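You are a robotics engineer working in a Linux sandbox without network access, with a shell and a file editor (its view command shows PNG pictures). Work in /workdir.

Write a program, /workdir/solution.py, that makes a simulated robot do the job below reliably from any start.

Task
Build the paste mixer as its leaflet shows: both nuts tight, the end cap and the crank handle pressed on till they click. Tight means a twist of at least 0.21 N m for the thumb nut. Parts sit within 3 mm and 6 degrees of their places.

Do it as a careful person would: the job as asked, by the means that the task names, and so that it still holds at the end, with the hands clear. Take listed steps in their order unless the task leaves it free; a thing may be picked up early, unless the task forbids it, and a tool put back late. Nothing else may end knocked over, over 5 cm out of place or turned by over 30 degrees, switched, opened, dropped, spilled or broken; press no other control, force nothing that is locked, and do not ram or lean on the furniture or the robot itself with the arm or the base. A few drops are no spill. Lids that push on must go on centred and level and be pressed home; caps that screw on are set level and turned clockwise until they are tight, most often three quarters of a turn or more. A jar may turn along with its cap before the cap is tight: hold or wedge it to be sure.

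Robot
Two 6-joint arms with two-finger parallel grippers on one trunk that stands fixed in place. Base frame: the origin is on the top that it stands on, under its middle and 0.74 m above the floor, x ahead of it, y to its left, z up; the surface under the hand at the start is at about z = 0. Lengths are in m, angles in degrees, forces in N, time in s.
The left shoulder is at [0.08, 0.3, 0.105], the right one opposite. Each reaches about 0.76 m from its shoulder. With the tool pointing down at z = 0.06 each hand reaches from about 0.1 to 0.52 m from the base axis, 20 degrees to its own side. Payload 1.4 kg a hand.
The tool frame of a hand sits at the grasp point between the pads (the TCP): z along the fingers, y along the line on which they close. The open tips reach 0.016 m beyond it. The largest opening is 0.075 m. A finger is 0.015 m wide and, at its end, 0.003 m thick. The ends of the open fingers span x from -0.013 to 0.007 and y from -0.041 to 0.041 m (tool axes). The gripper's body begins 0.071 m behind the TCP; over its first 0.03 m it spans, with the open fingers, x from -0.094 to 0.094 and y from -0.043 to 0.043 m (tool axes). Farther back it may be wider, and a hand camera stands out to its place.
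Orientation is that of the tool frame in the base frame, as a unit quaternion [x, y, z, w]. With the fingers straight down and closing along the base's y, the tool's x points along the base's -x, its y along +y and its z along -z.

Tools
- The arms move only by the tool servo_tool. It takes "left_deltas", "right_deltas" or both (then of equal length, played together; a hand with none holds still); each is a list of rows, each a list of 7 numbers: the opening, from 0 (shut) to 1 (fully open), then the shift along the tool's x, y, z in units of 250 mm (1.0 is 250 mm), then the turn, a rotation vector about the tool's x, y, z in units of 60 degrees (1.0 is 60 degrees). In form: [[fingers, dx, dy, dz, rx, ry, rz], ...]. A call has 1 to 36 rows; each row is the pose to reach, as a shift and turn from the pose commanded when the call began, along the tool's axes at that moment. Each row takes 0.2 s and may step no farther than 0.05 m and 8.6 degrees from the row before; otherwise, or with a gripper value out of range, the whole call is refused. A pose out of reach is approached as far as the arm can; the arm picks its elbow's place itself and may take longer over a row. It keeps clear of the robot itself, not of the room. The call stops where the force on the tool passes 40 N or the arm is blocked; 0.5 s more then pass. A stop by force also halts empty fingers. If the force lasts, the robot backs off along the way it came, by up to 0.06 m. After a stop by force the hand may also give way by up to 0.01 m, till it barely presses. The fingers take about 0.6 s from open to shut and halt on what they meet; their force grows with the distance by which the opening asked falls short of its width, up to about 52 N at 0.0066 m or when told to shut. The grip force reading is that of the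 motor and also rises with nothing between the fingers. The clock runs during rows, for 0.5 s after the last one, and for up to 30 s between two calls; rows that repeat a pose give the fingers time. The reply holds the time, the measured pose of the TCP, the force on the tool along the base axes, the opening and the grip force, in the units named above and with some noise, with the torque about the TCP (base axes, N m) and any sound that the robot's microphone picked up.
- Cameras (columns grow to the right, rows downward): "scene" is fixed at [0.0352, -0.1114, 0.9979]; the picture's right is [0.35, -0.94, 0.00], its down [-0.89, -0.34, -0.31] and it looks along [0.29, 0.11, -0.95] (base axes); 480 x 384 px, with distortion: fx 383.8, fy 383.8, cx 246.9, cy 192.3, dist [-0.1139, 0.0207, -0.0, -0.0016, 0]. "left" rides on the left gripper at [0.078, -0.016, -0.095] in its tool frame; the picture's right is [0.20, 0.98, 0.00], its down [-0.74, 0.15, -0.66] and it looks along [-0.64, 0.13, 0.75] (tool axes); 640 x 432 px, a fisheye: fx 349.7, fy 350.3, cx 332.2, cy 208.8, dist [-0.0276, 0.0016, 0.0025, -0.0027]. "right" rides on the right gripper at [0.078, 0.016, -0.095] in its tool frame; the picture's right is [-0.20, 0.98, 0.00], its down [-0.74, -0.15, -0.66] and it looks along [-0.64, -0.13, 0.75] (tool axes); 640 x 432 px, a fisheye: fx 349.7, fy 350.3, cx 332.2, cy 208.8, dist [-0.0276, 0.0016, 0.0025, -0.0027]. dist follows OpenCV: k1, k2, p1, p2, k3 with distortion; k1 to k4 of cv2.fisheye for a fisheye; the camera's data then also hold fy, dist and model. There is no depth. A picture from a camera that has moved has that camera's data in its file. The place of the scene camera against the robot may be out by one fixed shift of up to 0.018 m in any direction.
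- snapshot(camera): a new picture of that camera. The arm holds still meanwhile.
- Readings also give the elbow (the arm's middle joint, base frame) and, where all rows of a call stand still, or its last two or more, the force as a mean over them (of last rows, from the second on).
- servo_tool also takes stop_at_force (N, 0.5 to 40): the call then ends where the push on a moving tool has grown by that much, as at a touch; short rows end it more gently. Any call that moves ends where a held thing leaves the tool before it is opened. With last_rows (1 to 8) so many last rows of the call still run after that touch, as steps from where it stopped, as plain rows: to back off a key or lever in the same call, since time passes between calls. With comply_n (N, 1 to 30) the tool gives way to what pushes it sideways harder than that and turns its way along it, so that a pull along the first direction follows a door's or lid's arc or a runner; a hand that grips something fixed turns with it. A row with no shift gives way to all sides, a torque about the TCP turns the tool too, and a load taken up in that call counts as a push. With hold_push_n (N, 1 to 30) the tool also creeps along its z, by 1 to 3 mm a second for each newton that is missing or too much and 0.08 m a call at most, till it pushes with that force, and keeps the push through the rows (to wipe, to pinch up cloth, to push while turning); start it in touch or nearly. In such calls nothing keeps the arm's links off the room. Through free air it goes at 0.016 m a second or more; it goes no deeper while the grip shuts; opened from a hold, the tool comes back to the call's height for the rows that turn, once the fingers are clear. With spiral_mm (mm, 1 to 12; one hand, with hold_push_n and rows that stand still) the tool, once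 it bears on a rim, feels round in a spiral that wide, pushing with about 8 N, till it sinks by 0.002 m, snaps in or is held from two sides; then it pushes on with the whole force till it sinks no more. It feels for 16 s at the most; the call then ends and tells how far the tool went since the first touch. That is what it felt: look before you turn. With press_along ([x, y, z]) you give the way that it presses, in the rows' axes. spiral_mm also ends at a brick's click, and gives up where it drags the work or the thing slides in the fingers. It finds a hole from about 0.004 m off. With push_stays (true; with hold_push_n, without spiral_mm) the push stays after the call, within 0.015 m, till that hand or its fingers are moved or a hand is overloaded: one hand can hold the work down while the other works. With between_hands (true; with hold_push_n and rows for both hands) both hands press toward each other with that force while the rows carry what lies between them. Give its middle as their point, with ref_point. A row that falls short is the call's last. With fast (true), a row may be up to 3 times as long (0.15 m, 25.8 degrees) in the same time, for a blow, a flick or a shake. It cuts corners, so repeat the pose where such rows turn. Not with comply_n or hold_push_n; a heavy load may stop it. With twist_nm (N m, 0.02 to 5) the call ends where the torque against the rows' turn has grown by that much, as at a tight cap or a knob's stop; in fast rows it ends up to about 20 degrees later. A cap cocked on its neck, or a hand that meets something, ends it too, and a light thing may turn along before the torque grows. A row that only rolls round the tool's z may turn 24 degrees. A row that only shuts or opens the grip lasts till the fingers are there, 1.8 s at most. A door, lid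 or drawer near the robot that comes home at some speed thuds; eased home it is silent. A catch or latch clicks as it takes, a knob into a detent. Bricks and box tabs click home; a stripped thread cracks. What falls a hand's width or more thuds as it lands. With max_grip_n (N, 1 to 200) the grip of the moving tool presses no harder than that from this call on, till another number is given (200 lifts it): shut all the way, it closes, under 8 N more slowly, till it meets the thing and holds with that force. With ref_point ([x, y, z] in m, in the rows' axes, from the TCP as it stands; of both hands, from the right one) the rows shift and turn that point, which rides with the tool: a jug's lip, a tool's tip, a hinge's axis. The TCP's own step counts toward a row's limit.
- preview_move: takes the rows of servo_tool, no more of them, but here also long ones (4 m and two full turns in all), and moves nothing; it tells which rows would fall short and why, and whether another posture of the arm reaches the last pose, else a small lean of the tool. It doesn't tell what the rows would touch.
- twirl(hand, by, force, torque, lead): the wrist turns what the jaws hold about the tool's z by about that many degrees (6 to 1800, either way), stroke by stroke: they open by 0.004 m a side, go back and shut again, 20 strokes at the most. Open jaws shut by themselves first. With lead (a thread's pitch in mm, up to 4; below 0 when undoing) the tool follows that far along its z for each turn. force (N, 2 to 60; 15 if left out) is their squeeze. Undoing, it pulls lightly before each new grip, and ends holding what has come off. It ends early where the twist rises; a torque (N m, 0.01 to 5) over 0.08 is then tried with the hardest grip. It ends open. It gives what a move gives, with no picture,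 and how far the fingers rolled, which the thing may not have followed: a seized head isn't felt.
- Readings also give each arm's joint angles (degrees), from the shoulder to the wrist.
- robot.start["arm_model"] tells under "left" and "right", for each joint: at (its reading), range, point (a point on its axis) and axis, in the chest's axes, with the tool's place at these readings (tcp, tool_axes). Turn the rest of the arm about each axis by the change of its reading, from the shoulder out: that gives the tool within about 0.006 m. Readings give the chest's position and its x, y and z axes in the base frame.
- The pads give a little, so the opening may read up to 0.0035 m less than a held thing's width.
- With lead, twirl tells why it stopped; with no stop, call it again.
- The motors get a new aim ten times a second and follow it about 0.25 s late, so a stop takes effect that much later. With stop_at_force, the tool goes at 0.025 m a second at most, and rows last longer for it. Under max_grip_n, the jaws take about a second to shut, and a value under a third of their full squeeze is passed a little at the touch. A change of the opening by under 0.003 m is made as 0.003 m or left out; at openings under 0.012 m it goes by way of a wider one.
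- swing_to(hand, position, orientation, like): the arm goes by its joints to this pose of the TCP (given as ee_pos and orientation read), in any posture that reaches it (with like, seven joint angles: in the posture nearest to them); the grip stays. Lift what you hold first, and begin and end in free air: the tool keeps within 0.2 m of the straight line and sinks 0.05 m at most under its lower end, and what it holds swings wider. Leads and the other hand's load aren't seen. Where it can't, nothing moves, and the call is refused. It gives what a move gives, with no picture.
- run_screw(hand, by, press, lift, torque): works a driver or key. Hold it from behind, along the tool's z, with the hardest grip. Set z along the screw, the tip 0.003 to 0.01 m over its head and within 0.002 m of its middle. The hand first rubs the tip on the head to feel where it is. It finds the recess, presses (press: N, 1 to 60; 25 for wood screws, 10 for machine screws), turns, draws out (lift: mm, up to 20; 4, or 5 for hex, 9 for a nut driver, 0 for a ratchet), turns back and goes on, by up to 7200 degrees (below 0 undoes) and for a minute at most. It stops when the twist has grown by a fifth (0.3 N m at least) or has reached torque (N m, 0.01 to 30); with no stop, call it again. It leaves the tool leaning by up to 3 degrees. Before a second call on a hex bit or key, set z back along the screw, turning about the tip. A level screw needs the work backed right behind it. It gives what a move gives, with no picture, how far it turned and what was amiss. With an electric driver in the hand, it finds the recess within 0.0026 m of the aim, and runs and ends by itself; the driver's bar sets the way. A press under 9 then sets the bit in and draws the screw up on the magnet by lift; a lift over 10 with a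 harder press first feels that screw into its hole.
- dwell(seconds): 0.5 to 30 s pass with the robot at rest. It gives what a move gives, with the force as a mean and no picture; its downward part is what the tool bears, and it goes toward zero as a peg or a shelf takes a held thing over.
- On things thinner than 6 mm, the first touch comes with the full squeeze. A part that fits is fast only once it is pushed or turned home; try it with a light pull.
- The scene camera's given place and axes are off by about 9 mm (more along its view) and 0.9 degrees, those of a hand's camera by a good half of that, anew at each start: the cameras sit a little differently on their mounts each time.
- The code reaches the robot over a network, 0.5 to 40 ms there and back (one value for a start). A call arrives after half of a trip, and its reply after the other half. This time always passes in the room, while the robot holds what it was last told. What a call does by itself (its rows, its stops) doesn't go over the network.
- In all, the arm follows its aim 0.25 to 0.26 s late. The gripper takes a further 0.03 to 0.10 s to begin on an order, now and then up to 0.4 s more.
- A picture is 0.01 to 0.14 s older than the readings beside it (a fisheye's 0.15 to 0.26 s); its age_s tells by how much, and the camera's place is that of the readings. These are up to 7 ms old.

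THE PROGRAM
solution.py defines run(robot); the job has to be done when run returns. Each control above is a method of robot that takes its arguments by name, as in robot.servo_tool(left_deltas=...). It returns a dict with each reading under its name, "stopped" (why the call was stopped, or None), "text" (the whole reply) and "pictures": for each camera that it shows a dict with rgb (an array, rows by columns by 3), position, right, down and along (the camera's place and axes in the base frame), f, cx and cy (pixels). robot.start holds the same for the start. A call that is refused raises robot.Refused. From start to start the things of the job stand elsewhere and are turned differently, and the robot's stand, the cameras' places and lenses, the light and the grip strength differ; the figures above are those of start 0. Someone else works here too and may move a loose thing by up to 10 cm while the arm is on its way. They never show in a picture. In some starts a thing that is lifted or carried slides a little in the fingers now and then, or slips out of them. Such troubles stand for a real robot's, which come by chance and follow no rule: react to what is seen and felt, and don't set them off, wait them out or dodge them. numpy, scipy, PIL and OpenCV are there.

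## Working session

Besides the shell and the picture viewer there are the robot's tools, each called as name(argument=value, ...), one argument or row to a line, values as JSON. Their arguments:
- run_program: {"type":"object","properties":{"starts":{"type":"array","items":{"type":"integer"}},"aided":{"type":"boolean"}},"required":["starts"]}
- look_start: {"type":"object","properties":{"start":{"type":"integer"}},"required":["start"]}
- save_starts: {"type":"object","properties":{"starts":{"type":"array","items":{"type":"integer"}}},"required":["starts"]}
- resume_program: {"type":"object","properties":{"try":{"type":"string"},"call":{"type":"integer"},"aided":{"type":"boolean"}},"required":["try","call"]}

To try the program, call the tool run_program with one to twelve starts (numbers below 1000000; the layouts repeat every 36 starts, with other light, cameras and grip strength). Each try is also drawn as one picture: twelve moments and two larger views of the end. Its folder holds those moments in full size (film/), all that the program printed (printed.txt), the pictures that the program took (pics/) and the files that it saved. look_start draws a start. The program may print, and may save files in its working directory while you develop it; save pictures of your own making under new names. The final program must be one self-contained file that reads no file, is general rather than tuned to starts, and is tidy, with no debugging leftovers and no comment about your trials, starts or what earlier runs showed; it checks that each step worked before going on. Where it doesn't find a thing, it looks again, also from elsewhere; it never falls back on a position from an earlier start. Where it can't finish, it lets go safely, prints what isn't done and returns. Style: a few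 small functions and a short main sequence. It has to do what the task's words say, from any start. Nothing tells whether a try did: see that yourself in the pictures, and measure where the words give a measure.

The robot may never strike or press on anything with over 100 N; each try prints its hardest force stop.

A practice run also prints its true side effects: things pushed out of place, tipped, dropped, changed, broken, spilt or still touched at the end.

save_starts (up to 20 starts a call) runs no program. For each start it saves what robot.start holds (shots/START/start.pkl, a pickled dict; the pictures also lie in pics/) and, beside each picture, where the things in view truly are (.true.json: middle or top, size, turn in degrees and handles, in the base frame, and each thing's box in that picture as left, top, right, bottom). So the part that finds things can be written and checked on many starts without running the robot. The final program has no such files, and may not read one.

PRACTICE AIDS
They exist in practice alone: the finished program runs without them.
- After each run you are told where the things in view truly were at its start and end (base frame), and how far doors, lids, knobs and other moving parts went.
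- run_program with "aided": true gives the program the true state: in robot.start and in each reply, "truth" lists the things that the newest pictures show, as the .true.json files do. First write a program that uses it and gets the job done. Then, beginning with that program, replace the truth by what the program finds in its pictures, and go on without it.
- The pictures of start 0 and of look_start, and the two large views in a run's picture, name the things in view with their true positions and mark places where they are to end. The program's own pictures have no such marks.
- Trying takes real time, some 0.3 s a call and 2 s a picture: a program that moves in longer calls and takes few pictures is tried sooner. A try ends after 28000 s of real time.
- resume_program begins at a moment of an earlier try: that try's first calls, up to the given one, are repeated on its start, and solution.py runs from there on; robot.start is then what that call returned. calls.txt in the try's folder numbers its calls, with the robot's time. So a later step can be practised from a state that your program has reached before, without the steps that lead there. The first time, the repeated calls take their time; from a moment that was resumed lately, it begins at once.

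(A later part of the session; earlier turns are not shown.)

```bash
cd /workdir && cat src/60_motion.py src/65_plan.py
```

```text
# ---------------------------------------------------------------- moving

WIDEST = 75 * MM
ROW_UNITS, ROW_LIMITS = spread(250, 60), np.array([45 * MM, 8.2 * DEG])


def hand_balls(width):
    """Balls (x, y, z, radius) that cover the hand with its camera, in the tool frame."""
    balls = [[x, y, -84 - x / 14, 24 - x / 42] for x in (-6, -32, -58, -84) for y in (-33, 0, 33)]
    balls += [[-44, 0, -125, 44], [86, 12, -105, 23], [86, -12, -105, 23]]
    balls += [[x, 0, -115, 18] for x in (10, 35, 60)]
    for z in (14.5, 10, 5, -1, -8, -16, -25, -35, -46, -58):
        back, front, face, thick = (np.interp(z, FINGER[:, 0], column) for column in FINGER.T[1:])
        across = np.linspace(back + thick / 2, front - thick / 2, int((front - back) / max(5, 0.9 * thick)) + 1)
        balls += [[x, side * (width / MM / 2 + face + thick / 2), z, thick * 0.55] for x in across for side in (1, -1)]
    return np.array(balls) * MM


def arm_balls(q):
    """Centres of balls that cover the elbow, the wrist and the motor that stands out from it."""
    points, axes, _ = chain(q)
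    return np.concatenate([points[..., 2:5, :], points[..., 4:, :] - [[0.04], [0.07]] * axes[..., 4:5, :]], -2)


def room(world, points, radii, ignore=()):
    """The least gap between each set of balls and the table or any body."""
    gaps = points[..., 2].copy()
    for body in world.bodies:
        if body.known and body not in ignore:
            local = moved(inv(body.pose), points)
            near = (np.abs(local - body.middle) - body.size / 2).max(-1) < radii + 20 * MM
            for solid in body.solids if near.any() else []:
                gaps[near] = np.minimum(gaps[near], solid.gap(local[near]))
    return np.minimum((gaps - radii).min(-1), 20 * MM)


def aloofness(points):
    """How far points are from the zones round its trunk and its arms' feet that the robot keeps its hands out of."""
    beyond = lambda points, corner: norm(np.maximum(np.abs(points) - np.array(corner) * MM, 0), axis=-1)
    foot = np.abs(points) - [0.06, 0.3, 0]
    return np.min([beyond(points, [30, 30, 30]), beyond(foot, [25, 99, 42]), beyond(foot, [0, 0, 117]) - 39 * MM], 0) - 21 * MM


def through(points):
    """Closely spaced joint angles along straight legs."""
    legs = [np.linspace(a, b, int(norm((b - a) * [3, 3, 3, 2, 2, 1]) / (5 * DEG)) + 2)[1:] for a, b in zip(points, points[1:])]
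    return np.vstack([points[0], *legs])


def thinned(path):
    """As few of the poses as the limits for one row allow."""
    kept = [path[0]]
    for here, beyond in zip(path[1:], path[2:]):
        if (norm(to_twist(inv(kept[-1]) @ beyond).reshape(2, 3), axis=1) > ROW_LIMITS).any():
            kept.append(here)
    return np.array(kept[1:] + [path[-1]])


class Arm(Rig):
    """Moves one arm. Poses are true ones, in the base frame; aim is the pose last commanded, as the motors read."""

    def __init__(self, world, robot, side):
        super().__init__(world, side)
        self.robot, self.opening, self.load, self.blocked = robot, WIDEST, None, []
        self.mirror = np.array([self.sign, 1, 1, 1, self.sign, self.sign])
        self.read(robot.start)
        self.aim, self.lead, self.adrift = forward(self.reading), np.zeros(6), False

    def read(self, reply):
        tool = pose(reply[self.side + "_ee_pos"], Rotation.from_quat(reply[self.side + "_orientation"]).as_matrix())
        self.reply, self.reading, self.width = reply, inverse(inv(self.root) @ tool), reply[self.side + "_grip_width"]
        self.assume(self.reading, self.width)

    def ask(self, control, **arguments):
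        try:
            reply = control(**arguments)
        except self.robot.Refused as refusal:
            raise Setback(str(refusal))
        self.world.clicks += any(sound in str(reply.get("heard")) for sound in ("snap", "click"))
        return reply

    def snap(self):
        """Pictures are a little older than the readings, so the arm comes to rest first."""
        self.read(self.ask(self.robot.dwell, seconds=0.5))
        self.view = View(self, self.ask(self.robot.snapshot, camera=self.side)["pictures"][self.side])
        return self.view

    def play(self, path, **options):
        """Sends poses as rows. Returns why the arm stopped early, if it did."""
        for poses in np.array_split(path, -(-len(path) // 36)):
            rows = np.c_[np.full(len(poses), self.opening / WIDEST), to_twist(inv(self.aim) @ poses) / ROW_UNITS]
            self.read(self.ask(self.robot.servo_tool, **{self.side + "_deltas": rows.tolist()}, **options))
            if self.reply["stopped"] or "out of reach" in self.reply["text"]:
                self.aim, self.adrift = forward(self.reading), True
                return self.reply["stopped"] or "out of reach"
            self.aim = poses[-1]
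        return None

    def follow(self, points, **options):
        return self.play(thinned(forward(through([inverse(self.aim), *points]))), **options)

    def room(self, T, width=None, ignore=(), laden=True):
        balls = hand_balls(max(self.width, self.opening) if width is None else width)
        own = (aloofness(moved(self.root @ forward(self.reading_for(T)), balls[:, :3])) - balls[:, 3]).min(-1)
        if self.load and laden:
            points = moved(self.load.local, np.vstack([solid.points for solid in self.load.solids]))
            balls = np.vstack([balls, np.pad(points[::len(points) // 150 + 1], ((0, 0), (0, 1)))])
        joints = moved(self.foot.pose, arm_balls(inverse(inv(self.foot.pose) @ T)))
        points, radii = np.concatenate([moved(T, balls[:, :3]), joints], -2), np.r_[balls[:, 3], 60 * MM, [42 * MM] * 4]
        return np.minimum(own, room(self.world, points, radii, (self.hand, *self.fingers, self.load, *ignore)))

    def route(self, goal):
        """Joint angles to pass on a free way to the goal; the detour grows until there is one."""
        start = inverse(self.aim)
        gaps = lambda q: np.minimum(self.room(self.pose_at(q)), 12 * MM + 0.2 * fold(q))
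        ends = gaps(np.array([start, goal]))
        for detour in np.linspace(0, 1, 250) ** 0.7:
            shares = np.array([[RANDOM.uniform(0, 0.4)], [RANDOM.uniform(0.6, 1)]])
            sideways = RANDOM.normal([0, -40, -10, 0, 0, 0], [15, 20, 25, 20, 15, 15], (2, 6)) * DEG
            points = [start, *np.clip(start + shares * (goal - start) + detour * sideways, LOW + DEG, HIGH - DEG), goal]
            path = through(points)
            places = forward(path)[:, :3, 3]
            away = norm(places[:, None] - places[[0, -1]], axis=2)
            if (gaps(path) > np.minimum((ends - MM + 0.15 * away).min(1), 12 * MM)).all():
                return points[1:]
        return None

    def travel(self, goal):
        self.lead = np.zeros(6)
        self.get_clear()
        way = self.route(goal)
        stopped = self.follow(way) if way else "no free way for the arm"
        if stopped:
            if not self.load:
                self.blocked.append(self.pose_at(goal))
            raise Setback(stopped)
        if self.adrift:
            T = self.root @ self.aim
            note("drift", show(inv(self.aim) @ forward(self.reading)))  #DEV
            self.read(self.ask(self.robot.swing_to, hand=self.side, like=self.reply[self.side + "_joint angles"],
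                               position=T[:3, 3].tolist(), orientation=Rotation.from_matrix(T[:3, :3]).as_quat().tolist()))
            note("after", show(inv(self.aim) @ forward(self.reading)))  #DEV
            self.adrift = False
        self.expect_at(self.pose_at(goal))

    def expect_at(self, T):
        """Backs off if the hand is farther from the pose than friction and its load account for."""
        allowed = 6 * MM + (1.8 if self.load else 0.6) * DEG * norm((T - self.root)[:3, 3])
        if self.adrift or norm((self.hand.pose - T)[:3, 3]) > allowed:
            self.lead = np.zeros(6)
            self.blocked.append(T)
            self.lift(5 * MM)
            raise Setback("something is in the arm's way")

    def glide(self, *poses, opening=None, pace=10 * MM, **options):
        """Sets the fingers, then moves the hand along straight lines through the poses, by so much a row at most."""
        path = [self.aim]
        if opening is not None:
            path, self.opening = 2 * path, min(opening, WIDEST)
        for T in poses:
            q = self.reading_for(T) + self.lead
            start, goal = path[-1], forward(np.clip(q, LOW, HIGH))
            if norm((goal - forward(q))[:3, 3]) > 6 * MM:
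                raise Setback("the arm does not reach so far")
            twist = to_twist(inv(start) @ goal)
            count = int(max(norm(twist[:3]) / pace, norm(twist[3:]) / ROW_LIMITS[1] / (3 if options.get("fast") else 1))) + 1
            path += list(start @ from_twist(np.outer(np.arange(1, count + 1) / count, twist)))
        return self.play(np.array(path[1:]), **options)

    def leaning(self, T, force):
        """The pose to make for, so that the hand exerts a force while something holds it at T."""
        q = self.reading_for(T)
        return self.pose_at(q + lead_for(q, force))

    def lift(self, height, **options):
        """Raises the hand by so much, or as far as the arm reaches."""
        poses = rise(np.linspace(0, height, 9)) @ self.hand.pose
        reached = np.cumprod(slack(self.reading_for(poses[1:])) > 0)
        self.glide(poses[reached.sum()], pace=15 * MM, **options)

    def get_clear(self):
        """Raises the hand, and what it holds, off the posts and out from between things."""
        heights = np.arange(0, 131, 10) * MM
        gaps = np.minimum(self.room(rise(heights) @ self.hand.pose), 12 * MM)
        passable = np.cumprod(gaps > min(gaps[0], 3 * MM) - 3 * MM)
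        height = heights[np.where(passable, gaps - 0.01 * heights, -np.inf).argmax()]
        if height:
            self.lift(height)

    def settle(self, T, within):
        """Goes to the pose and leads the command until friction leaves the hand's load close enough, seen from above."""
        load = self.load.local if self.load else np.eye(4)
        for _ in range(7):
            held_back = self.glide(T) or norm((self.aim - forward(self.reading))[:3, 3]) > 6.5 * MM
            if held_back or norm(((self.hand.pose - T) @ load)[:3, 3] * [1, 1, 0.4]) < within:
                break
            self.lead = np.clip(self.lead + 0.5 * (self.reading_for(T) - self.reading), -1.5 * DEG, 1.5 * DEG)

    def park(self):
        goal = np.radians([25, -40, 112, 84, 0, 0]) * self.mirror
        if norm(goal - self.reading) > 5 * DEG:
            self.travel(goal)

    @property
    def empty(self):
        return self.width < 1.8 * MM

    @property
    def pads(self):
        return self.hand.pose @ pose(PAD)

    @property
    def other(self):
        return next(arm for arm in self.world.arms if arm is not self)
# ---------------------------------------------------------------- choosing grips

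TIPS = np.array([[7.3, 0, 15.7], [-3.8, 0, 15.7], [-16, 0, 2]]) * MM
GRIPS = {"long sleeve": (20, 41), "short sleeve": (20, 17), "bush": (18, 8.4), "drive gear": (18, 33),
         "small gear": (20, 19.2), "nut": (29.5, 10.5), "cap": (18, 9.7), "beater": (13, 74), "handle": (29, 20),
         "crank": (22, 8.4), "deck": (54, 1), "cover": (44, 1), "bowl": (17, 47.5)}
ENDWAYS = {"beater": (57, 11.7), "handle": (15, -1)}


def pointing(place, azimuth, tilt):
    """Hand poses with the pads at a place; the fingers lean from straight down toward the azimuth."""
    return pose(place, turn(2, azimuth) @ turn(1, -tilt) @ np.diag([-1.0, 1, -1])) @ pose(-PAD)


def grips(part, T):
    """Ways to hold the part where it rests at T, as hand poses in the part's frame."""
    width, height = np.array(GRIPS[part.name]) * MM
    tilts = np.radians(np.arange(-40, 61, 5) + RANDOM.uniform(-5, 5))[:, None]
    around = np.radians(np.arange(0, 360, 15) + RANDOM.uniform(0, 15))
    if lies(T):
        along = heading(T[:3, 2]) + np.array([0, np.pi])
        rolls = T @ spin(np.radians([0, -20, 20])) @ inv(T)
        hands = (rolls[:, None, None] @ pointing(moved(T, height * UP)[0], along, tilts)).reshape(-1, 4, 4)
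    elif part.name == "bowl":
        rims = T @ spin(around) @ pose([0, 55.5 * MM, height], turn(0, -16 * DEG))
        hands = rims[:, None, None] @ pointing(0 * UP, np.array([0, np.pi]), tilts[6:15:2]) @ pose([6 * MM, 0, 11 * MM])
    elif part.name in ("deck", "cover"):
        places = [[x * MM, 0, height + z * MM] for x in range(-45, 46, 15) for z in (0, 6)]
        hands = T @ pointing(np.array(places)[:, None, None], np.array([0, np.pi]), tilts[2:19:2])
    elif part.name == "crank":
        places = [[x * MM, 0, height] for x in (4, 4, 14, 14)] + len(around) * [[THROW * MM, 0, 22 * MM]]
        hands = T @ pointing(np.array(places), np.r_[0, np.pi, 0, np.pi, around], tilts[2:19:2])
    else:
        hands = T @ pointing(height * UP, around, tilts[2::2])
    hands = hands.reshape(-1, 4, 4)
    pad = moved(hands, PAD)[:, 0, 2]
    tip = moved(hands, TIPS)[..., 2].min(1)
    roll = np.abs(hands[:, 2, 1]) * lies(T)
    held = inv(T) @ rise(np.maximum(pad - 7.2 * MM, 1.2 * MM + roll * (width / 2 + 7 * MM)) - tip) @ hands
    if lies(T):
        balls = hand_balls(width)
        held = held[(part.solids[0].gap(moved(held, balls[:, :3])) > balls[:, 3] - MM).all(1)]
    if part.name in ENDWAYS:
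        z, out = np.array(ENDWAYS[part.name]) * MM
        hands = pose([0, out, z], turn(0, -np.pi / 2)) @ pointing(0 * UP, np.array([0, np.pi]), 0)
        held = np.vstack([held, *(spin(around)[:, None] @ hands)])
    return held


def poorness(part, T, held):
    """How ill each grip suits fitting the part: askew, far from its middle, or with no sight of the mixer."""
    place, sight = moved(held, PAD)[:, 0], held[:, 2, :3] @ [-0.64, 0, 0.75]
    cost = (np.arccos(-held[:, 2, 2].clip(-1, 1)) / (45 * DEG)) ** 2 + 6 * np.maximum(sight + 0.3, 0)
    if lies(T):
        cost += 10 * np.abs((T @ held)[:, 2, 1]) + 10 * np.abs(held[:, 2, 1])
    if part.name in ("deck", "cover"):
        cost += (place[:, 0] / (35 * MM)) ** 2 + place[:, 2] / (8 * MM)
    if part.name == "crank":
        cost += (place[:, 0] / (14 * MM)) ** 2
    return cost


def strain(arm, T, lifts):
    """How awkward it is for the arm to hold the hand at each pose and at the given heights above it."""
    q = arm.reading_for(rise(np.array(lifts))[:, None] @ T)
    spare = slack(q).min(0)
    cost = 0.5 * np.exp(-spare / (8 * DEG)) + ((q[0, :, 4:] / np.radians([60, 150])) ** 2).sum(1)
    return np.where(spare > DEG, cost + 8 * (spare < 4 * DEG) + np.exp(-fold(q).min(0) / (10 * MM)), np.inf)


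def crowding(arm, T, width, ignore):
    """How close the hand comes to other things on its way down to each pose."""
    gap = arm.room(rise(np.array([3, 18, 38]) * MM)[:, None] @ T, width, (arm.other.hand, *arm.other.fingers, *ignore), False)
    cost = 3 * np.exp(-gap / (3.5 * MM)).sum(0) + 8 * (gap.min(0) < 2.5 * MM)
    for blocked in arm.blocked if len(T) else []:
        cost += 8 * np.exp(-np.sum((to_twist(inv(blocked) @ T) / spread(50, 25)) ** 2, 1))
    return np.where(gap.min(0) > -3 * MM, cost, np.inf)


def best_carry(arm, part, T, goals, lift, held=None, aside=0.0):
    """The cheapest way for an arm to take the part from T to one of the goals: cost, grip and goal."""
    width, best = GRIPS[part.name][0] * MM, (np.inf, None, None)
    if held is None:
        held = grips(part, T)
        hands = T @ held @ pose([0, aside, 0])
        cost = poorness(part, T, held) + strain(arm, hands, [0, 40 * MM])
        cost[np.abs(aside * hands[:, 2, 1]) > 3 * MM] = np.inf
        good = np.argsort(cost)[:min(np.isfinite(cost).sum(), 200)]
        held, cost = held[good], cost[good] + crowding(arm, hands[good], width + 11 * MM + 2 * abs(aside), [part])
    else:
        held, cost = held[None], np.zeros(1)
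    hands = (goals[:, None] @ held).reshape(-1, 4, 4)
    cost = np.tile(cost, len(goals)) + strain(arm, hands, [-10 * MM, lift + 10 * MM])
    order = np.argsort(cost)[:min((cost < 60).sum(), 900)]
    while len(order) and cost[order[0]] + 5 < best[0]:
        batch, order = order[:60], order[60:]
        total = cost[batch] + crowding(arm, hands[batch], width + 7 * MM, [part])
        if total.min() < best[0]:
            goal, grip = divmod(batch[total.argmin()], len(held))
            best = total.min(), held[grip], goals[goal]
    return best


def resting_places(part, rests, count):
    """Poses for the part on bare table, well clear of everything else."""
    world = part.world
    free = cv2.distanceTransform(np.uint8(world.area & ~taken(part)), cv2.DIST_L2, 5) * CELL
    cells = np.argwhere((free > 35 * MM) & (np.abs(MAP_X[:, None] - 0.32) < 0.18) & (np.abs(MAP_Y - 0.05) < 0.5))
    cells = cells[RANDOM.integers(len(cells), size=10 * count)]
    places = pose(np.c_[MAP_X[cells[:, 0]], MAP_Y[cells[:, 1]], 0 * cells[:, 0]], turn(2, RANDOM.uniform(0, 7, len(cells))))
    places = places @ np.array(rests)[RANDOM.integers(len(rests), size=len(places))]
    cells = np.int32((moved(places, part.solids[0].points[::9])[..., :2] - [MAP_X[0], MAP_Y[0]]) / CELL)
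    return places[free[cells[..., 0], cells[..., 1]].min(1) > 22 * MM][:count]


def plan_carry(part, goals, lift):
    """Arm and grip for the next carry, how far aside the hand comes down, and the stop on the table if one is needed."""
    arms, T = part.world.arms, part.pose
    plans = [(*best_carry(arm, part, T, goals, lift)[:2], None, arm, 0.0) for arm in arms]
    for k, stop in enumerate(resting_places(part, RESTS[part.name][:1 + lies(T)], 80)):
        if min(plan[0] for plan in plans) < 5 + k / 6:
            break
        aside = RANDOM.uniform(-1, 1) * min(32 - GRIPS[part.name][0] / 2, 24) * MM * (k > 10) * (k % 2)
        stops = stop @ spin(np.arange(8 if part.name in ROUND and not lies(stop) else 1) * np.pi / 4)
        first = min(((*best_carry(arm, part, T, stops, 30 * MM, None, aside), arm) for arm in arms), key=lambda plan: plan[0])
        if np.isfinite(first[0]):
            second = min(best_carry(arm, part, stop, goals, lift)[0] for arm in arms)
            plans.append((0.4 * first[0] + min(second, 30) + 2 + abs(aside) / (12 * MM), *first[1:], aside))
    cost, held, stop, arm, aside = min(plans, key=lambda plan: plan[0])
    note("plan", part.name, arm.side, "cost %.1f" % cost, "" if stop is None else "stop", len(plans), "tilt", None if held is None else round(np.arccos(-held[2, 2]) / DEG), "aside %.0f" % (aside / MM))  #DEV
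    if not np.isfinite(cost):
        find(part)
        raise Setback("no grip reaches the " + part.name)
    return arm, held, aside, stop


def plan_stroke(nut, seat):
    """The arm and the hand poses, about the upright nut, of the best clockwise stroke."""
    plans = []
    for arm in nut.world.arms:
        for tilt in range(0, 51, 5):
            held = pointing(11.5 * MM * UP, np.radians(np.arange(360, -360, -10)), tilt * DEG)
            cost = strain(arm, seat.pose @ held, [0, 35 * MM]) + crowding(arm, seat.pose @ held, 46 * MM, [nut]) / 4
            cost[1:][np.abs(np.diff(arm.reading_for(seat.pose @ held)[:, 5])) > 1] = np.inf
            for count in range(5, 22, 2):
                means = np.lib.stride_tricks.sliding_window_view(cost, count).mean(1)
                plans.append((means.min() + (tilt / 30) ** 2 + 50 / count, arm, held[means.argmin():][:count:2]))
    cost, arm, held = min(plans, key=lambda plan: plan[0])
    note("stroke", arm.side, "cost %.1f" % cost, "tilt", round(np.arccos(-held[0, 2, 2]) / DEG), "degrees", 20 * len(held) - 20)  #DEV
    if not np.isfinite(cost):
        raise Setback("no hand can turn the nut")
    return arm, held


def plan_press(part):
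    """The arm and the hand pose that best set the shut fingertips on top of the part."""
    top = moved(part.pose, part.size[2] * UP)[0]
    if part.name == "handle":
        top -= 4 * MM * part.parent.pose[:3, 0]
    hands = pointing(top, np.radians(np.arange(0, 360, 15)), np.radians(np.arange(10, 51, 5))[:, None]).reshape(-1, 4, 4)
    hands[:, :3, 3] += top - moved(hands, TIPS[0])[:, 0]
    plans = []
    for arm in part.world.arms:
        cost = strain(arm, hands, [-15 * MM, 25 * MM]) + crowding(arm, hands, 30 * MM, [part])
        cost += [(norm(lead_for(q, 25 * UP)[3:]) / (6 * DEG)) ** 2 for q in arm.reading_for(hands)]
        plans.append((cost.min(), arm, hands[cost.argmin()]))
    cost, arm, T = min(plans, key=lambda plan: plan[0])
    note("press", arm.side, "cost %.1f" % cost, "tilt", round(np.arccos(-T[2, 2]) / DEG), lead_for(arm.reading_for(T), -25 * UP) / DEG)  #DEV
    if not np.isfinite(cost):
        raise Setback("no hand can press the " + part.name)
    return arm, T
```

```bash
cd /workdir && cat src/70_look.py src/90_main.py
```

```text
# ---------------------------------------------------------------- looking

SWEEP = ([(yaw, -35, 108, 84, 0, 0) for yaw in (25, 0, -25, -50)]
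         + [(yaw, -25, 100, 84, 25, -90) for yaw in (-25, 5, 35, 65, 95)]
         + [(yaw, 12, 70, 80, -25, 90) for yaw in (20, 0, -20, -40, -60)]
         + [(yaw, -15, 95, 84, -20, 100) for yaw in (-65, -90)])


def sweep(arm, earlier=()):
    """Pictures of the whole table from high above, but for those taken earlier."""
    views = []
    arm.other.park()
    arm.opening = 20 * MM
    for degrees in SWEEP:
        goal = np.radians(degrees) * arm.mirror
        fresh = all(view.arm is not arm or norm(view.reading - goal) > 10 * DEG for view in earlier)
        if fresh and arm.room(arm.pose_at(goal)) > 19 * MM:
            arm.travel(goal)
            views.append(arm.snap())
    arm.park()
    return views


def sight_fingers(arm):
    """Finds how the camera sits on the hand, from the fingers against the wall."""
    arm.follow([np.radians([0, 5, 70, 75, 0, 0]), np.radians([-10, -40, 90, 50, 0, 0]) * arm.mirror])
    for opening in (75, 50, 28):
        arm.glide(opening=opening * MM)
        view = arm.snap()
        shares = [match(view, finger)[0] for finger in arm.fingers]
        note("fingers", np.round(shares, 2))  #DEV
    arm.park()


def add_obstacle(world, solids, T=np.eye(4)):
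    obstacle = Body(world, "obstacle", solids, known=True)
    obstacle.local = T
    return obstacle


def landmark(body, views, doubt, near=None):
    """Finds a large thing that lies across in front of the robot."""
    for T in [T for T in guesses(body, views, near) if abs(T[0, 0]) < 0.6][:3]:
        saved = body.world.saved()
        lay(body, T @ spin(np.pi * (T[1, 0] > 0)), doubt, 5)
        shares = [match(view, body)[0] for view in best_views(body, views, 20)]
        note(body.name, np.round(shares, 2))  #DEV
        if np.median(shares[:8]) > 0.6:
            return
        body.world.restore(saved)
    raise Setback("the %s is nowhere to be seen" % body.name)


def side_wall(views, nearest):
    """How far to the left the dark line runs where table and wall meet."""
    strip = cv2.GaussianBlur(top_view(views, 0)[np.abs(MAP_X - 0.35) < 0.2, :, 0], (0, 0), 2)
    profile = np.median(cv2.erode(strip, np.ones((1, 5))), 0)
    return max(nearest, MAP_Y[np.where(np.abs(MAP_Y - nearest - 0.1) < 0.1, profile, np.inf).argmin()])


def map_clutter(world, views):
    """Notes whatever else of wood or copper stands about."""
    plan = top_view(views, 12 * MM)
    known = np.uint8(taken(world.arms[0].hand))
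    brown = np.uint8(likeness(plan[..., 1:], (tone(WOOD) - tone(GREY))[1:]) > 0.75) & ~known
    fringe = cv2.dilate(known, np.ones((9, 9)))
    tall = cv2.morphologyEx(brown, cv2.MORPH_OPEN, np.ones((13, 13)))
    for mask, height in ((tall, 100), (brown & ~cv2.dilate(tall, np.ones((9, 9))), 12)):
        for contour in cv2.findContours(mask, cv2.RETR_EXTERNAL, cv2.CHAIN_APPROX_SIMPLE)[0]:
            if np.ptp(contour, axis=0).max() * CELL > 45 * MM and not fringe[contour[..., 1], contour[..., 0]].all():
                add_obstacle(world, [Solid(GLOSS, [0, height], (contour[:, 0, ::-1] * CELL + [MAP_X[0], MAP_Y[0]]) / MM)])


def survey(world):
    """Calibrates both arms on the mixer's base, then finds the walls and the parts."""
    add_obstacle(world, [lathe(GLOSS, [0, 60, 61, 600], [120, 120, 76, 76])])
    wall = add_obstacle(world, WALL, pose([0.3, 0.5, 0]) @ spin(np.pi / 2))
    for arm in world.arms:
        add_obstacle(world, [Solid(GLOSS, [0, 20], box(76, 204)), Solid(GLOSS, [20, 150], disc(80))], rise(-0.105) @ arm.root)
        sight_fingers(arm)
    views = [view for arm in world.arms for view in sweep(arm)]
    base, leaflet = world.all("base")[0], world.all("leaflet")[0]
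    landmark(base, views, 15)
    base.fitted = True
    landmark(leaflet, views, 30, base.centre + [0.3, 0, 0])
    left = side_wall(views, leaflet.centre[1] + 0.5)
    wall.local[1, 3], world.area = left - 0.01, (MAP_Y < left - 0.03) & (MAP_Y > left - 1.13)
    add_obstacle(world, WALL, pose([leaflet.centre[0] + 0.1, 0, 0]))
    world.now()
    views += sweep(world.arms[0], views)
    twins = world.all("cap") + world.all("bush")
    for body in world.bodies:
        if not body.known and body not in twins:
            locate(body, views)
    tell_apart(twins, views)
    map_clutter(world, views)
    world.now()


def look(arm):
    """Takes a picture and matches the mixer, which may have been nudged. Returns the matched share."""
    mixer = [body for body in arm.world.bodies if body.name in FRAMEWORK and body.fitted]
    view = arm.snap()
    in_sight = sum(Outline(view, body).length for body in mixer) > 200
    jolts = {mixer[0]: spread([2, 2, 0], [0, 0, 1]), arm.hand: spread([2, 2, 1], 0.6)}
    share = track(view, mixer, jolts, enough=0.5 * in_sight)
    return share if in_sight else 1.0


def viewpoints(arm, place, distance, steepest=10, flattest=60):
    """Joint angles from which the camera has a free sight of a place, the nearest first."""
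    count = 3000
    T = pointing(0 * UP, RANDOM.uniform(-np.pi, np.pi, count), RANDOM.uniform(-35, 45, count) * DEG)
    T = T @ spin(RANDOM.uniform(-50, 50, count) * DEG, 0)
    eye, spot = np.moveaxis(moved(T @ arm.camera.local, np.array([0 * UP, distance * unit(np.array([0, -0.27, 1]))])), 1, 0)
    T[:, :3, 3] += place - spot
    q, slope = arm.reading_for(T), np.arccos((eye - spot)[:, 2] / distance) / DEG
    good = np.flatnonzero((slack(q) > 3 * DEG) & (fold(q) > 0) & (slope > steepest) & (slope < flattest))[:150]
    good = good[arm.room(T[good]) > 15 * MM]
    good = good[np.argsort(norm(q[good] - arm.reading, axis=1))]
    return q[good], (place + eye - spot)[good]


def views_of(arm, place, distance, count, ignore=(), **slopes):
    """Pictures of a place from different sides."""
    views, (options, eyes) = [], viewpoints(arm, place, distance, **slopes)
    while len(views) < count and len(options):
        apart = 0.0
        if backdrop(arm.world, eyes[0], 0.9 * place + 0.1 * eyes[:1], (arm.hand, *arm.fingers, *ignore))[0][0]:
            arm.other.park()
            arm.travel(options[0])
            views.append(arm.snap())
            apart = 0.5 * distance
        others = norm(eyes - eyes[0], axis=1) > apart
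        options, eyes = options[others], eyes[others]
    return views


def find_mixer(arm):
    base = arm.world.all("base")[0]
    views = views_of(arm, base.centre * [1, 1, 0], 0.36, 4, arm.world.bodies, flattest=45)
    try:
        landmark(base, views, 15, base.centre)
    finally:
        arm.world.now()


def find(part):
    """Looks for a part that is not where it was thought: near that place, behind the stand, then all over."""
    world, before = part.world, part.centre
    places = [before * [1, 1, 0]] if norm(before[:2]) > 50 * MM else []
    places += [stand.centre * [1, 1, 0] + [0.07, 0, 0] for stand in world.all("stand") if stand.known]
    part.known = part.fitted = False
    for place in places:
        arm = world.arms[int(place[1] < 0)]
        arm.other.park()
        views = views_of(arm, place + 20 * MM * UP, 0.26, 3, flattest=40)
        if views and locate(part, views, place):
            break
    else:
        locate(part, [view for arm in world.arms for view in sweep(arm)])
    world.now()
    if not part.known:
        raise Setback("the %s is nowhere to be seen" % part.name)
    part.trusted = norm(part.centre - before) < 6 * MM
# ---------------------------------------------------------------- the job

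def steps(world):
    """The leaflet: each part, how it goes on, and where."""
    base, deck, drive, crank = (world.all(name)[0] for name in ("base", "deck", "drive gear", "crank"))
    for x in (-POST, POST):
        yield "long sleeve", fit, Seat(base, x, 16, 115)
    yield "bowl", fit_bowl, Seat(base, 0, 16, 10)
    yield "deck", fit, Seat(base, 0, 72, 59, ways=1)
    yield "bush", fit, Seat(deck, PIN, 6, 20)
    for x, phase in ((-BEARING, 0), (BEARING, 15)):
        yield "beater", fit, Seat(deck, x, -50, 56, ways=12, phase=phase)
    yield "drive gear", fit, Seat(deck, PIN, 14, 12, ways=4)
    for beater in sorted(world.all("beater"), key=lambda body: norm(body.centre - drive.centre)):
        yield "small gear", fit, Seat(beater, 0, 64, 18.5, ways=4)
    for x in (-POST, POST):
        yield "short sleeve", fit, Seat(base, x, 78, 53)
    yield "cover", fit, Seat(base, 0, 108, 47, ways=1)
    for x in (-POST, POST):
        yield "nut", screw_on, Seat(base, x, 113, 18)
    drive.recast(max(drive.pose @ spin(np.arange(4) * np.pi / 2), key=lambda T: T[:3, 0] @ base.pose[:3, 0]))
    yield "crank", fit_crank, Seat(drive, 0, 49, 20, ways=1)
    yield "cap", press_on, Seat(drive, 0, 59, 10)
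    yield "handle", press_on, Seat(crank, THROW, 10, 20)


def free_hands(world):
    """Puts down what a hand still holds, or looks for it if it has fallen."""
    for arm in world.arms:
        part = arm.load
        if part and arm.empty:
            arm.load = None
            part.attach(world)
            find(part)
        elif part:
            put_aside(arm, part)
        elif not arm.opening:
            arm.glide(opening=44 * MM)


def persist(action, *arguments, tries=10):
    """Does something, afresh after each setback. Tells whether it got done."""
    for _ in range(tries):
        try:
            action(*arguments)
            return True
        except Setback as trouble:
            print("Setback:", trouble)
            note("SETBACK", trouble)  #DEV
    return False


def install(world, name, skill, seat):
    """One step of the leaflet, with the nearest loose part of its kind."""
    free_hands(world)
    if not seat.part:
        loose = [body for body in world.all(name) if not body.fitted]
        seat.part = min(loose, key=lambda body: (not body.known, norm(body.centre - seat.pose[:3, 3])))
    if not seat.part.known:
        find(seat.part)
    skill(seat.part, seat)


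def withdraw(world):
    free_hands(world)
    for arm in world.arms:
        arm.park()


def assemble(world):
    """Returns what is left undone, if anything."""
    first = resume(world)  #DEV
    if first < 0 and not persist(survey, world, tries=1):
        return "everything"
    for k, (name, skill, seat) in enumerate(steps(world)):
        if k < first: continue  #DEV
        checkpoint(world, k, name)  #DEV
        if not persist(install, world, name, skill, seat):
            return "the %s and all that follows it" % name
    return None


def run(robot):
    world = World()
    for side in ("left", "right"):
        Arm(world, robot, side)
    for name, solids in SHAPES.items():
        for _ in range(1 + (name in PAIRS)):
            Body(world, name, solids)
    undone = assemble(world)
    persist(withdraw, world)
    print("Not done: %s." % undone if undone else "The paste mixer is built.")
```

```bash
cd /workdir && cat src/80_skills.py
```

```text
# ---------------------------------------------------------------- handling

TIGHT = 0.33
TWISTS = {"small gear": [0, -5, 5, -12, 12, -21, 21, -31, 31, -41, 41], "crank": [0, -3, 3, -7, 7, -14, 14, -22, 22]}


class Seat:
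    """Where a part belongs on another one (mm), how far it slides down to there, and how many turns of it fit."""

    def __init__(self, parent, x, z, depth, ways=24, phase=0):
        self.parent, self.depth, self.ways, self.part = parent, depth * MM, ways, None
        self.local, self.clicks = pose([x * MM, 0, z * MM], turn(2, phase * DEG)), parent.world.clicks

    @property
    def pose(self):
        return self.parent.pose @ self.local

    @property
    def clicked(self):
        return self.parent.world.clicks > self.clicks

    def turns(self, ways=None):
        return self.pose @ spin(np.linspace(0, 2 * np.pi, ways or self.ways, endpoint=False))

    def offset(self, part):
        return (inv(self.pose) @ part.pose)[:3, 3]

    def hand(self, part, height, twist=0.0):
        """The hand's pose that holds the part so high above the seat."""
        return self.pose @ rise(height) @ spin(twist) @ inv(part.local)


def approach(arm, part, held, opening):
    """Brings the open fingers round the part, looking at it on the way down."""
    arm.other.park()
    arm.opening = opening
    arm.travel(arm.reading_for(rise(40 * MM) @ part.pose @ held))
    for height, doubt, least in ((35 * MM, 3, 0.4), (12 * MM, 1, 0.2)):
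        arm.glide(rise(height) @ part.pose @ held)
        arm.expect_at(rise(height) @ part.pose @ held)
        look(arm)
        part.loosen(spread([doubt, doubt, 0], [0, 0, doubt * (part.name not in ROUND or lies(part.pose))]), pose(part.centre))
        share = match(arm.view, part, 0.4)[0]
        note("  seen %.2f" % share)  #DEV
        if share < least and not part.trusted:
            arm.lift(40 * MM - height)
            find(part)
            raise Setback("the %s was not where it had been seen" % part.name)
        if part.name in GEARS:
            sight_square(arm.view, part)
    arm.settle(rise(2 * MM) @ part.pose @ held, 1.0 * MM)
    arm.glide(part.pose @ held)
    arm.expect_at(part.pose @ held)
    look(arm)
    match(arm.view, part)


def grasp(arm, part):
    part.attach(arm.hand)
    arm.load, part.fitted, part.trusted = part, False, False
    arm.glide(opening=0, max_grip_n=200)


def pick(arm, part, held, aside):
    """Grips the part, which the pads draw to their middle, and lifts it."""
    approach(arm, part, held @ pose([0, aside, 0]), (GRIPS[part.name][0] + 11) * MM + 2 * abs(aside))
    part.local = part.local @ held @ pose([0, aside, 0]) @ inv(held)
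    arm.way_back = part.pose, inv(held)
    grasp(arm, part)
    note("gripped", part.name, "width %.1f" % (arm.width / MM), "off", show(inv(held) @ inv(part.local))[:3], err(part))  #DEV
    part.loosen(spread([1, 3, 1], [2, 2, 2]) * (1 + abs(aside) / (15 * MM)), arm.pads)
    part.tie(arm.hand, arm.hand.pose @ inv(held), spread([99, 0.5, 99], [3, 99, 9]), arm.pads)
    if part.name == "bowl":
        part.local = inv(held)
    arm.lift(40 * MM)
    check_load(arm)


def check_load(arm):
    """Checks that the part is still in the fingers and looks how. Returns how well the mixer matched."""
    part = arm.load
    before = part.local  #DEV
    mixer = look(arm)
    if arm.empty:
        raise Setback("the %s is not in the fingers" % part.name)
    part.loosen(spread(0.2, 0.4), arm.pads)
    share = 1 if part.name == "bowl" else track(arm.view, [part], {part: spread([3, 0.3, 3], [1, 8, 1])}, arm.pads)
    note("  held %.2f" % share, show(pose(-PAD) @ part.local @ inv(before) @ pose(PAD)), "w %.1f mixer %.2f" % (arm.width / MM, mixer), err(part))  #DEV
    if share < 0.3 or arm.width > (GRIPS[part.name][0] + 3) * MM:
        raise Setback("the %s sits badly in the fingers" % part.name)
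    return mixer


def line_up(arm, part, seat):
    """Brings the held part just above the mouth of its seat."""
    if part.name == "beater":
        edgewise = arm.width > 8.4 * MM
        part.recast(part.pose @ spin(wrapped(heading(part.local[1]) + edgewise * np.pi / 4, np.pi / 2)))
    cost, _, goal = best_carry(arm, part, None, seat.turns(), seat.depth, inv(part.local))
    if cost > 10 and part.name in ROUND:
        goal = best_carry(arm, part, None, seat.turns(120), seat.depth, inv(part.local))[2]
    if goal is None:
        raise Setback("the %s cannot reach its place in this grip" % part.name)
    seat.local = inv(seat.parent.pose) @ goal
    arm.travel(arm.reading_for(seat.hand(part, seat.depth + 10 * MM)))
    for height, within in ((6 * MM, 1.2 * MM), (3 * MM, 0.6 * MM)):
        arm.glide(seat.hand(part, seat.depth + height))
        if check_load(arm) < 0.25:
            find_mixer(arm)
            raise Setback("the mixer was not where it had been seen")
        if seat.parent.name not in FRAMEWORK:
            seat.parent.loosen(spread([0.3, 0.3, 0], 0.3))
            track(arm.view, [seat.parent], {seat.parent: spread([1.5, 1.5, 0.3], [2, 2, 4 * (seat.parent.name not in ROUND)])})
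            note("  parent %.2f" % match(arm.view, seat.parent, 9)[0], show(seat.parent.local), err(seat.parent))  #DEV
        arm.settle(seat.hand(part, seat.depth + height), within)


def sink(arm, part, seat, twist):
    """Lowers the held part till it bears on something, and returns its height above the seat."""
    while True:
        goal = max(seat.offset(part)[2] - 8 * MM, -6 * MM)
        arm.glide(seat.hand(part, goal, twist), pace=3.5 * MM)
        height = seat.offset(part)[2]
        if height - goal > 5.5 * MM or height < 0 or arm.empty:
            note("  sunk", seat.offset(part) / MM, "twist %.0f" % (twist / DEG), arm.reply[arm.side + "_force"], err(part))  #DEV
            return height


def rub(arm, part, seat, twist):
    """Slides the held part to and fro on what it bears on, from corner to corner, till it drops."""
    start, force = seat.offset(part), 1.2
    T = seat.hand(part, start[2] - MM, twist)
    for angle in np.radians([45, 233, 37, 135, 323, 127, 280, 80, 190, 0]):
        arm.glide(arm.leaning(T, seat.pose[:3, :3] @ turn(2, angle) @ [force, 0, -2]), pace=4 * MM)
        note("   rub", show(inv(seat.pose) @ part.pose))  #DEV
        shift = seat.offset(part) - start
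        if shift[2] < -2 * MM:
            return True
        force = min(force * (1.25 if norm(shift) < 3 * MM else 0.8), 2.5)
    return False


def ease_down(arm, part, seat, floor):
    """Lowers the held part onto its seat; where it catches, it is rubbed about, then lifted and tried afresh."""
    low_catch = part.name in ("cover", "beater")
    for tries, twist in enumerate(np.radians(TWISTS.get(part.name, [0, 0, 0, 0]))):
        if tries:
            height = seat.offset(part)[2]
            above = max(height, seat.depth * (height > seat.depth - 6 * MM)) + 3.5 * MM
            T = seat.hand(part, above, twist)
            if slack(arm.reading_for(T)) < 0 or arm.room(T, laden=False) < -MM:
                continue
            arm.lead = np.zeros(6)
            arm.lift(above - height + MM)
            part.loosen(spread([1, 0.2, 1], [1, 3, 1]), arm.pads)
            check_load(arm)
            arm.settle(seat.hand(part, above, twist), 0.8 * MM)
        while sink(arm, part, seat, twist) > floor + min(2.5 + tries, 4 if low_catch else 6) * MM and not arm.empty:
            if not rub(arm, part, seat, twist):
                break
        else:
            return
    raise Setback("the %s does not go down" % part.name)


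def let_go(arm):
    part = arm.load
    arm.lead = np.zeros(6)
    arm.glide(arm.hand.pose)
    part.attach(arm.world)
    arm.load = None
    arm.lift(35 * MM, opening=(GRIPS[part.name][0] + 7) * MM)


def set_down(arm, T):
    """Puts the held part on the table."""
    part = arm.load
    arm.travel(arm.reading_for(rise(30 * MM) @ T @ inv(part.local)))
    for height in range(12, -7, -3):
        arm.glide(rise(height * MM) @ T @ inv(part.local))
        if (part.pose - T)[2, 3] > (height + 4) * MM:
            break
    let_go(arm)
    lay(part, T, 3, 5)
    match(arm.snap(), part)


def put_aside(arm, part):
    """Puts the held part on a free spot, or failing that back where it was taken."""
    for rest in RESTS[part.name]:
        rolls = rest @ spin(np.arange(12 if lies(rest) else 1) * np.pi / 6)
        stop = best_carry(arm, part, None, resting_places(part, rolls, 400), 30 * MM, inv(part.local))[2]
        if stop is not None:
            return set_down(arm, stop)
    source, part.local = arm.way_back
    set_down(arm, source)


def fetch(part, seat):
    """Picks the part up in a grip that reaches its seat, by way of the table if need be. Returns the arm."""
    for _ in range(4):
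        arm, held, aside, stop = plan_carry(part, seat.turns(), seat.depth)
        pick(arm, part, held, aside)
        if stop is None:
            return arm
        set_down(arm, stop)
    raise Setback("the %s cannot be brought to its place" % part.name)


def insert(part, seat, floor=0.0):
    """Slides the part onto its seat. Returns the arm, its fingers still shut."""
    arm = fetch(part, seat)
    try:
        line_up(arm, part, seat)
        ease_down(arm, part, seat, floor)
    except Setback:
        dropped_onto_seat = arm.empty and norm(seat.offset(part)[:2]) < 5 * MM
        if not dropped_onto_seat:
            raise
    return arm


def confirm(arm, part, seat, floor=0.0):
    """Looks whether the part sits on its seat, or so high above it at most."""
    part.attach(seat.parent)
    part.local = rise(min(floor - seat.offset(part)[2], 0)) @ part.local
    part.loosen(spread(0.5, 0.5))
    jolt = spread([1.5, 1.5, 3], [2, 2, 4 * (part.name not in ROUND)])
    look(arm)
    share = track(arm.view, [part], {part: jolt})
    if share < 0.45:
        views = views_of(arm, pivot(part, part.pose)[:3, 3], 0.24, 3, [part])
        share = np.mean([track(view, [part], {part: 2 * jolt}) for view in views] or 0)
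        arm.world.now()
    elif part.name in SQUARES:
        sight_square(arm.view, part)
    note("FITTED", part.name, "%.2f" % share, show(inv(seat.pose) @ part.pose), err(part))  #DEV
    if share < 0.35 and not part.fitted:
        find(part)
        raise Setback("the %s has not stayed in its place" % part.name)
    if norm(seat.offset(part)) > floor + 8 * MM:
        raise Setback("the %s is not quite home" % part.name)
    if floor == 0:
        part.loosen(spread([0, 0, 0.5], [0.5, 0.5, 0]))
        part.tie(seat.parent, seat.pose, spread([0.6, 0.6, 0.2], [0.3, 0.3, 99]))
    part.fitted = True


def fit(part, seat, floor=0.0):
    arm = insert(part, seat, floor)
    let_go(arm)
    confirm(arm, part, seat, floor)


def fit_bowl(bowl, seat):
    """The ring leaves the bowl too much play, so it is checked from above and shifted till it is in the middle."""
    arm = fetch(bowl, seat)
    line_up(arm, bowl, seat)
    for tries in range(8):
        arm.settle(seat.hand(bowl, 1.5 * MM), 0.5 * MM)
        grip = arm.reading
        note("   down", seat.offset(bowl) / MM, err(bowl))  #DEV
        let_go(arm)
        confirm(arm, bowl, seat)
        for view in views_of(arm, bowl.centre, 0.2, 1, [bowl], steepest=0, flattest=10):
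            sight_rim(view, bowl, seat)
        note("   RIM", seat.offset(bowl) / MM, err(bowl))  #DEV
        if norm(seat.offset(bowl)) < (1.5 + tries / 12) * MM:
            return
        arm.travel(arm.reading_for(rise(35 * MM) @ arm.pose_at(grip)))
        arm.settle(arm.pose_at(grip), 0.7 * MM)
        grasp(arm, bowl)
        arm.settle(seat.hand(bowl, 4 * MM), 0.7 * MM)
    raise Setback("the bowl does not come to rest in the middle")


def fit_crank(crank, seat):
    """Leaves the crank over the post, which bears it when the handle is pressed on."""
    arm = insert(crank, seat)
    angle = heading((inv(crank.pose) @ crank.world.all("base")[0].pose)[:3, 0])
    arm.glide(rise(MM) @ crank.pose @ spin(angle) @ inv(crank.local))
    seat.parent.local = seat.parent.local @ spin(heading((inv(seat.pose) @ crank.pose)[:3, 0]))
    let_go(arm)
    confirm(arm, crank, seat)


def spin_down(arm, nut, seat, held):
    """Spins the nut down in a grip that slips once it bears. Returns the twist that reads while it runs free."""
    drags = []
    for count in range(170 // (len(held) - 1)):
        stroke = seat.pose @ rise(np.clip(seat.offset(nut)[2], 0, 8 * MM)) @ held
        if count % 4 == 0:
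            arm.settle(stroke[0], 1.5 * MM)
            look(arm)
            nut.loosen(spread([0.2, 0.2, 2], 0))
            match(arm.view, nut)
        arm.glide(*stroke[1:], opening=0, max_grip_n=30, fast=True)
        drags.append(arm.reply[arm.side + "_moment"][2])
        arm.glide(*stroke[-2::-1], opening=44 * MM, fast=True)
        if drags[-1] > min(np.median(drags), 0.1) + 0.15 and seat.offset(nut)[2] < 4.5 * MM:
            break
    note("  drags", drags, seat.offset(nut) / MM, err(nut))  #DEV
    return min(np.percentile(drags, 30), 0.12)


def tighten(arm, seat, held, free):
    """Turns the nut on slowly in a firm grip. Tells whether its twist has become enough."""
    for _ in range(12):
        arm.glide(seat.pose @ held, opening=44 * MM)
        twists = [free]
        for angle in np.radians(np.arange(4, 41, 4)):
            arm.glide(seat.pose @ spin(-angle) @ held, opening=0, max_grip_n=200)
            twists.append(arm.reply[arm.side + "_moment"][2])
            note("  tighten %.2f" % twists[-1], (inverse(arm.aim) - arm.reading)[3:] / DEG, [t["yaw"] for t in D.truth if t["name"] == "thumb nut"])  #DEV
            if np.mean(twists[-2:]) - free > TIGHT:
                return True
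    return False


def screw_on(nut, seat):
    if not nut.fitted:
        fit(nut, seat, 9 * MM)
    arm, held = plan_stroke(nut, seat)
    arm.other.park()
    arm.opening = 44 * MM
    arm.travel(arm.reading_for(seat.pose @ rise(35 * MM) @ held[0]))
    tight = tighten(arm, seat, held[len(held) // 2 - 1], spin_down(arm, nut, seat, held))
    arm.glide(arm.hand.pose, rise(35 * MM) @ arm.hand.pose, opening=44 * MM)
    if not tight:
        raise Setback("the nut does not get tight")
    confirm(arm, nut, seat)


def bear_down(arm, seat):
    """Presses straight down, harder and harder, till something clicks or the hand slips."""
    T = arm.hand.pose
    for force in range(3, 40, 3):
        sunk = np.clip((arm.hand.pose - T)[2, 3], -10 * MM, 0)
        stopped = arm.glide(arm.leaning(rise(sunk) @ T, -force * UP), pace=4 * MM)
        shift = (arm.hand.pose - T)[:3, 3]
        note("  press", force, shift / MM, arm.reply[arm.side + "_force"], [(t["centre"][2], t["yaw"], t["tilt"]) for t in D.truth if t["name"] in ("crank arm", "crank handle", "end cap")])  #DEV
        if stopped or seat.clicked or norm(shift * [2, 2, 1]) > 20 * MM:
            break
    arm.glide(arm.hand.pose)


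def press_on(part, seat):
    """Starts the part on its pin, then presses it home with the shut fingers."""
    if not part.fitted:
        fit(part, seat, 3 * MM)
    if not seat.clicked:
        arm, T = plan_press(part)
        arm.other.park()
        arm.travel(arm.reading_for(rise(20 * MM) @ T))
        arm.glide(rise(8 * MM) @ T, opening=0)
        arm.settle(rise(4 * MM) @ T, 0.8 * MM)
        arm.glide(T)
        bear_down(arm, seat)
        arm.glide(rise(20 * MM) @ T)
        arm.glide(opening=30 * MM)
        part.fitted = seat.clicked
        confirm(arm, part, seat, 3 * MM)
        if not seat.clicked:
            arm.blocked.append(T)
            raise Setback("the %s has not clicked" % part.name)
```

```bash
cd /workdir && cat dev/t8.py; cat dev/pt.py; cat dev/ed.py; cat dev/build.py; ls dev; ls runs
```

```text
import sys,re;sys.path.insert(0,'/workdir/dev')
from sh import *
from collections import Counter
o=pickle.load(open('/workdir/runs/030_start0/probe.pkl','rb'));root=pose([.06,-.3,.105]);B=hand_balls(.0315)
R=np.r_[B[:,3],.06,[.042]*4]
def balls(Q):return np.concatenate([moved(root@forward(Q),B[:,:3]),moved(root,arm_balls(Q))],-2)
free=[];edge=[];why=[]
for Q,r in o:
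    m=re.search(r'\(row (\d+): ([^;]*)',r['text'])
    k=int(m[1])-1 if m else len(Q)
    if k>8:
        free.append(Q[max(7,k-8):k-1])
        if m:edge.append(Q[k-1]);why.append(m[2])
free=np.vstack(free);edge=np.array(edge)
if __name__=='__main__':
    print(Counter(why),len(free))
    P=balls(free);ims=[]
    for z in (15,50,90,130,170,210,260):
        im=np.full((330,1000),255,np.uint8);rr=R**2-(P[...,2]-z*MM)**2
        for p,r in zip(P[rr>0],np.sqrt(rr[rr>0])):cv2.circle(im,(int(500-p[1]/MM),int(250-p[0]/MM)),int(r/MM),150,-1)
        im=cv2.cvtColor(im,8)
        for c,r in (((0,0),38),((60,300),50),((60,-300),50)):cv2.circle(im,(500-c[1],250-c[0]),r,(0,0,255))
        im=im[80:280].copy();cv2.putText(im,str(z),(3,20),0,.6,(0,0,0));ims.append(im)
    mont(ims,1,'view/m.png')
"""planning test: each part at the places where any part was seen in the other layouts"""
import sys;sys.path.insert(0,'/workdir/dev')
from sh import *
import sh
log=[];sh.note=lambda *a:log.append(a)
runs=['024_start%d'%s for s in range(12,24)]
spots=[]
for r in runs:
    w=cp(r,0);spots+=[b.centre*[1,1,0] for b in w.bodies if b.name in GRIPS and b.known and b.name not in('deck','cover','bowl')]
spots=np.array(spots);N=int(sys.argv[1]);names=[a.replace('_',' ') for a in sys.argv[3:]];rng=np.random.default_rng(1);out=[]
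def plan(p,seat):
    try:plan_carry(p,seat.turns(),seat.depth)
    except Setback:return np.inf
    return float(log[-1][3].split()[1])
for r in runs[int(sys.argv[2])::2]:
    w=cp(r,0);line=[];w.all('obstacle')[0].solids=[lathe(GLOSS,[0,60,61,600],[120,120,76,76])]
    for k,(name,skill,seat) in enumerate(steps(w)):
        p=min([b for b in w.all(name) if not b.fitted],key=lambda b:norm(b.centre-seat.pose[:3,3]))
        if name=='cap':p.local=pose(p.centre*[1,1,0])
        if not N: line.append('%.0f'%plan(p,seat)+'s'*bool(log[-1][4]))
        elif name in names and k not in(1,6,9,11,14):
            free=cv2.distanceTransform(np.uint8(w.area&~taken(p)),cv2.DIST_L2,5)*CELL;n=0
            while n<N:
                T=spin(rng.uniform(0,7))@RESTS[name][0];T=pose(spots[rng.integers(len(spots))]-moved(T,p.middle)[0]*[1,1,0])@T
                c=np.int32((moved(T,np.vstack([s.points for s in p.solids]))[:,:2]-[MAP_X[0],MAP_Y[0]])/CELL)
                if free[c[:,0],c[:,1]].min()<.012:continue
                n+=1;p.local=T;c=plan(p,seat);out.append((name,c))
                if c>18:print(r[9:],name,p.centre,'%.0f'%(heading(T[:3,2 if lies(T) else 0])/DEG),'cost %.0f'%c,'stand',(p.centre-w.all('stand')[0].centre)[:2],flush=True)
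        p.parent,p.local,p.fitted=seat.parent,seat.local,True
    if line:print(r,*line,flush=True)
for n in names:
    c=np.array([x[1] for x in out if x[0]==n]);print(n,len(c),'inf',np.isinf(c).sum(),'>18',(c>18).sum())
def sub(f,a,b,n=1):
    import glob
    p=glob.glob('/workdir/src/%s*'%f)[0] if '/' not in f else f;s=open(p).read()
    assert s.count(a)>=1,(f,a[:60]);assert n!=1 or s.count(a)==1,(f,'many',a[:60])
    open(p,'w').write(s.replace(a,b))
"""build.py [stop=N] [from=runs/X:step] [extra=file]"""
import sys,glob,base64,re
o=dict(a.split('=') for a in sys.argv[1:])
s='\n\n'.join(open(f).read() for f in sorted(glob.glob('/workdir/src/*.py')))
if 'extra' in o:s+='\n'+open(o['extra']).read()
res=None
if 'from' in o:
    run,k=o['from'].split(':');call=int(re.search(r'\[(\d+)\] === STEP %s '%k,open(run+'/out.txt').read())[1])
    res=(int(k),base64.b64encode(open(run+'/cp%02d.bin'%int(k),'rb').read()).decode(),call);print('resume',run,'call',call)
open('/workdir/solution.py','w').write(s+open('/workdir/dev/hooks.py').read()+'STOP=%s\nLIMIT=%s\nRESUME=%r\n'%(o.get('stop',99),o.get('limit',2700),res))
an.py
balls.py
base0.py
basetrack.py
batch.py
build.py
bw.py
cal1.py
cal2.py
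cal3.py
collect.py
crop.py
crop2.py
dims.py
e1.py
e2.py
e3.py
e4.py
e5.py
e6.py
e7.py
e8.py
ed.py
fake.py
fing.py
fing2.py
fitdims.py
fitdims2.py
hooks.py
jolts.py
kin.py
mont.py
mv.py
off.py
pl.py
pt.py
seen.py
sh.py
sq0.py
sq1.py
st.sh
stat.py
sum.py
sv.py
svall.sh
t1.py
t2.py
t3.py
t4.py
t5.py
t6.py
t7.py
t8.py
vis.py
why.py
003_start0
004_start3
004_start7
004_start8
005_start8
006_start0
006_start1
006_start10
006_start11
006_start13
006_start18
006_start23
006_start3
006_start5
006_start6
006_start7
006_start8
007_start8
008_start8
009_start8
010_start8
011_start8
012_start8
013_start8
014_start8
015_start8
016_start8
017_start8
018_start8
019_start8
020_start8
021_start8
022_start8
023_start0
023_start1
023_start10
023_start11
023_start2
023_start3
023_start4
023_start5
023_start6
023_start7
023_start8
023_start9
024_start12
024_start13
024_start14
024_start15
024_start16
024_start17
024_start18
024_start19
024_start20
024_start21
024_start22
024_start23
025_start12
026_start0
026_start1
026_start10
026_start11
026_start2
026_start3
026_start4
026_start5
026_start6
026_start7
026_start8
026_start9
027_start36
027_start37
027_start38
027_start39
027_start48
027_start49
027_start50
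027_start54
028_start38
028_start40
028_start41
028_start42
028_start43
028_start44
028_start45
028_start54
029_start48
029_start49
029_start50
029_start51
029_start52
029_start53
029_start55
029_start56
029_start57
029_start58
029_start59
029_start90
030_start0
```

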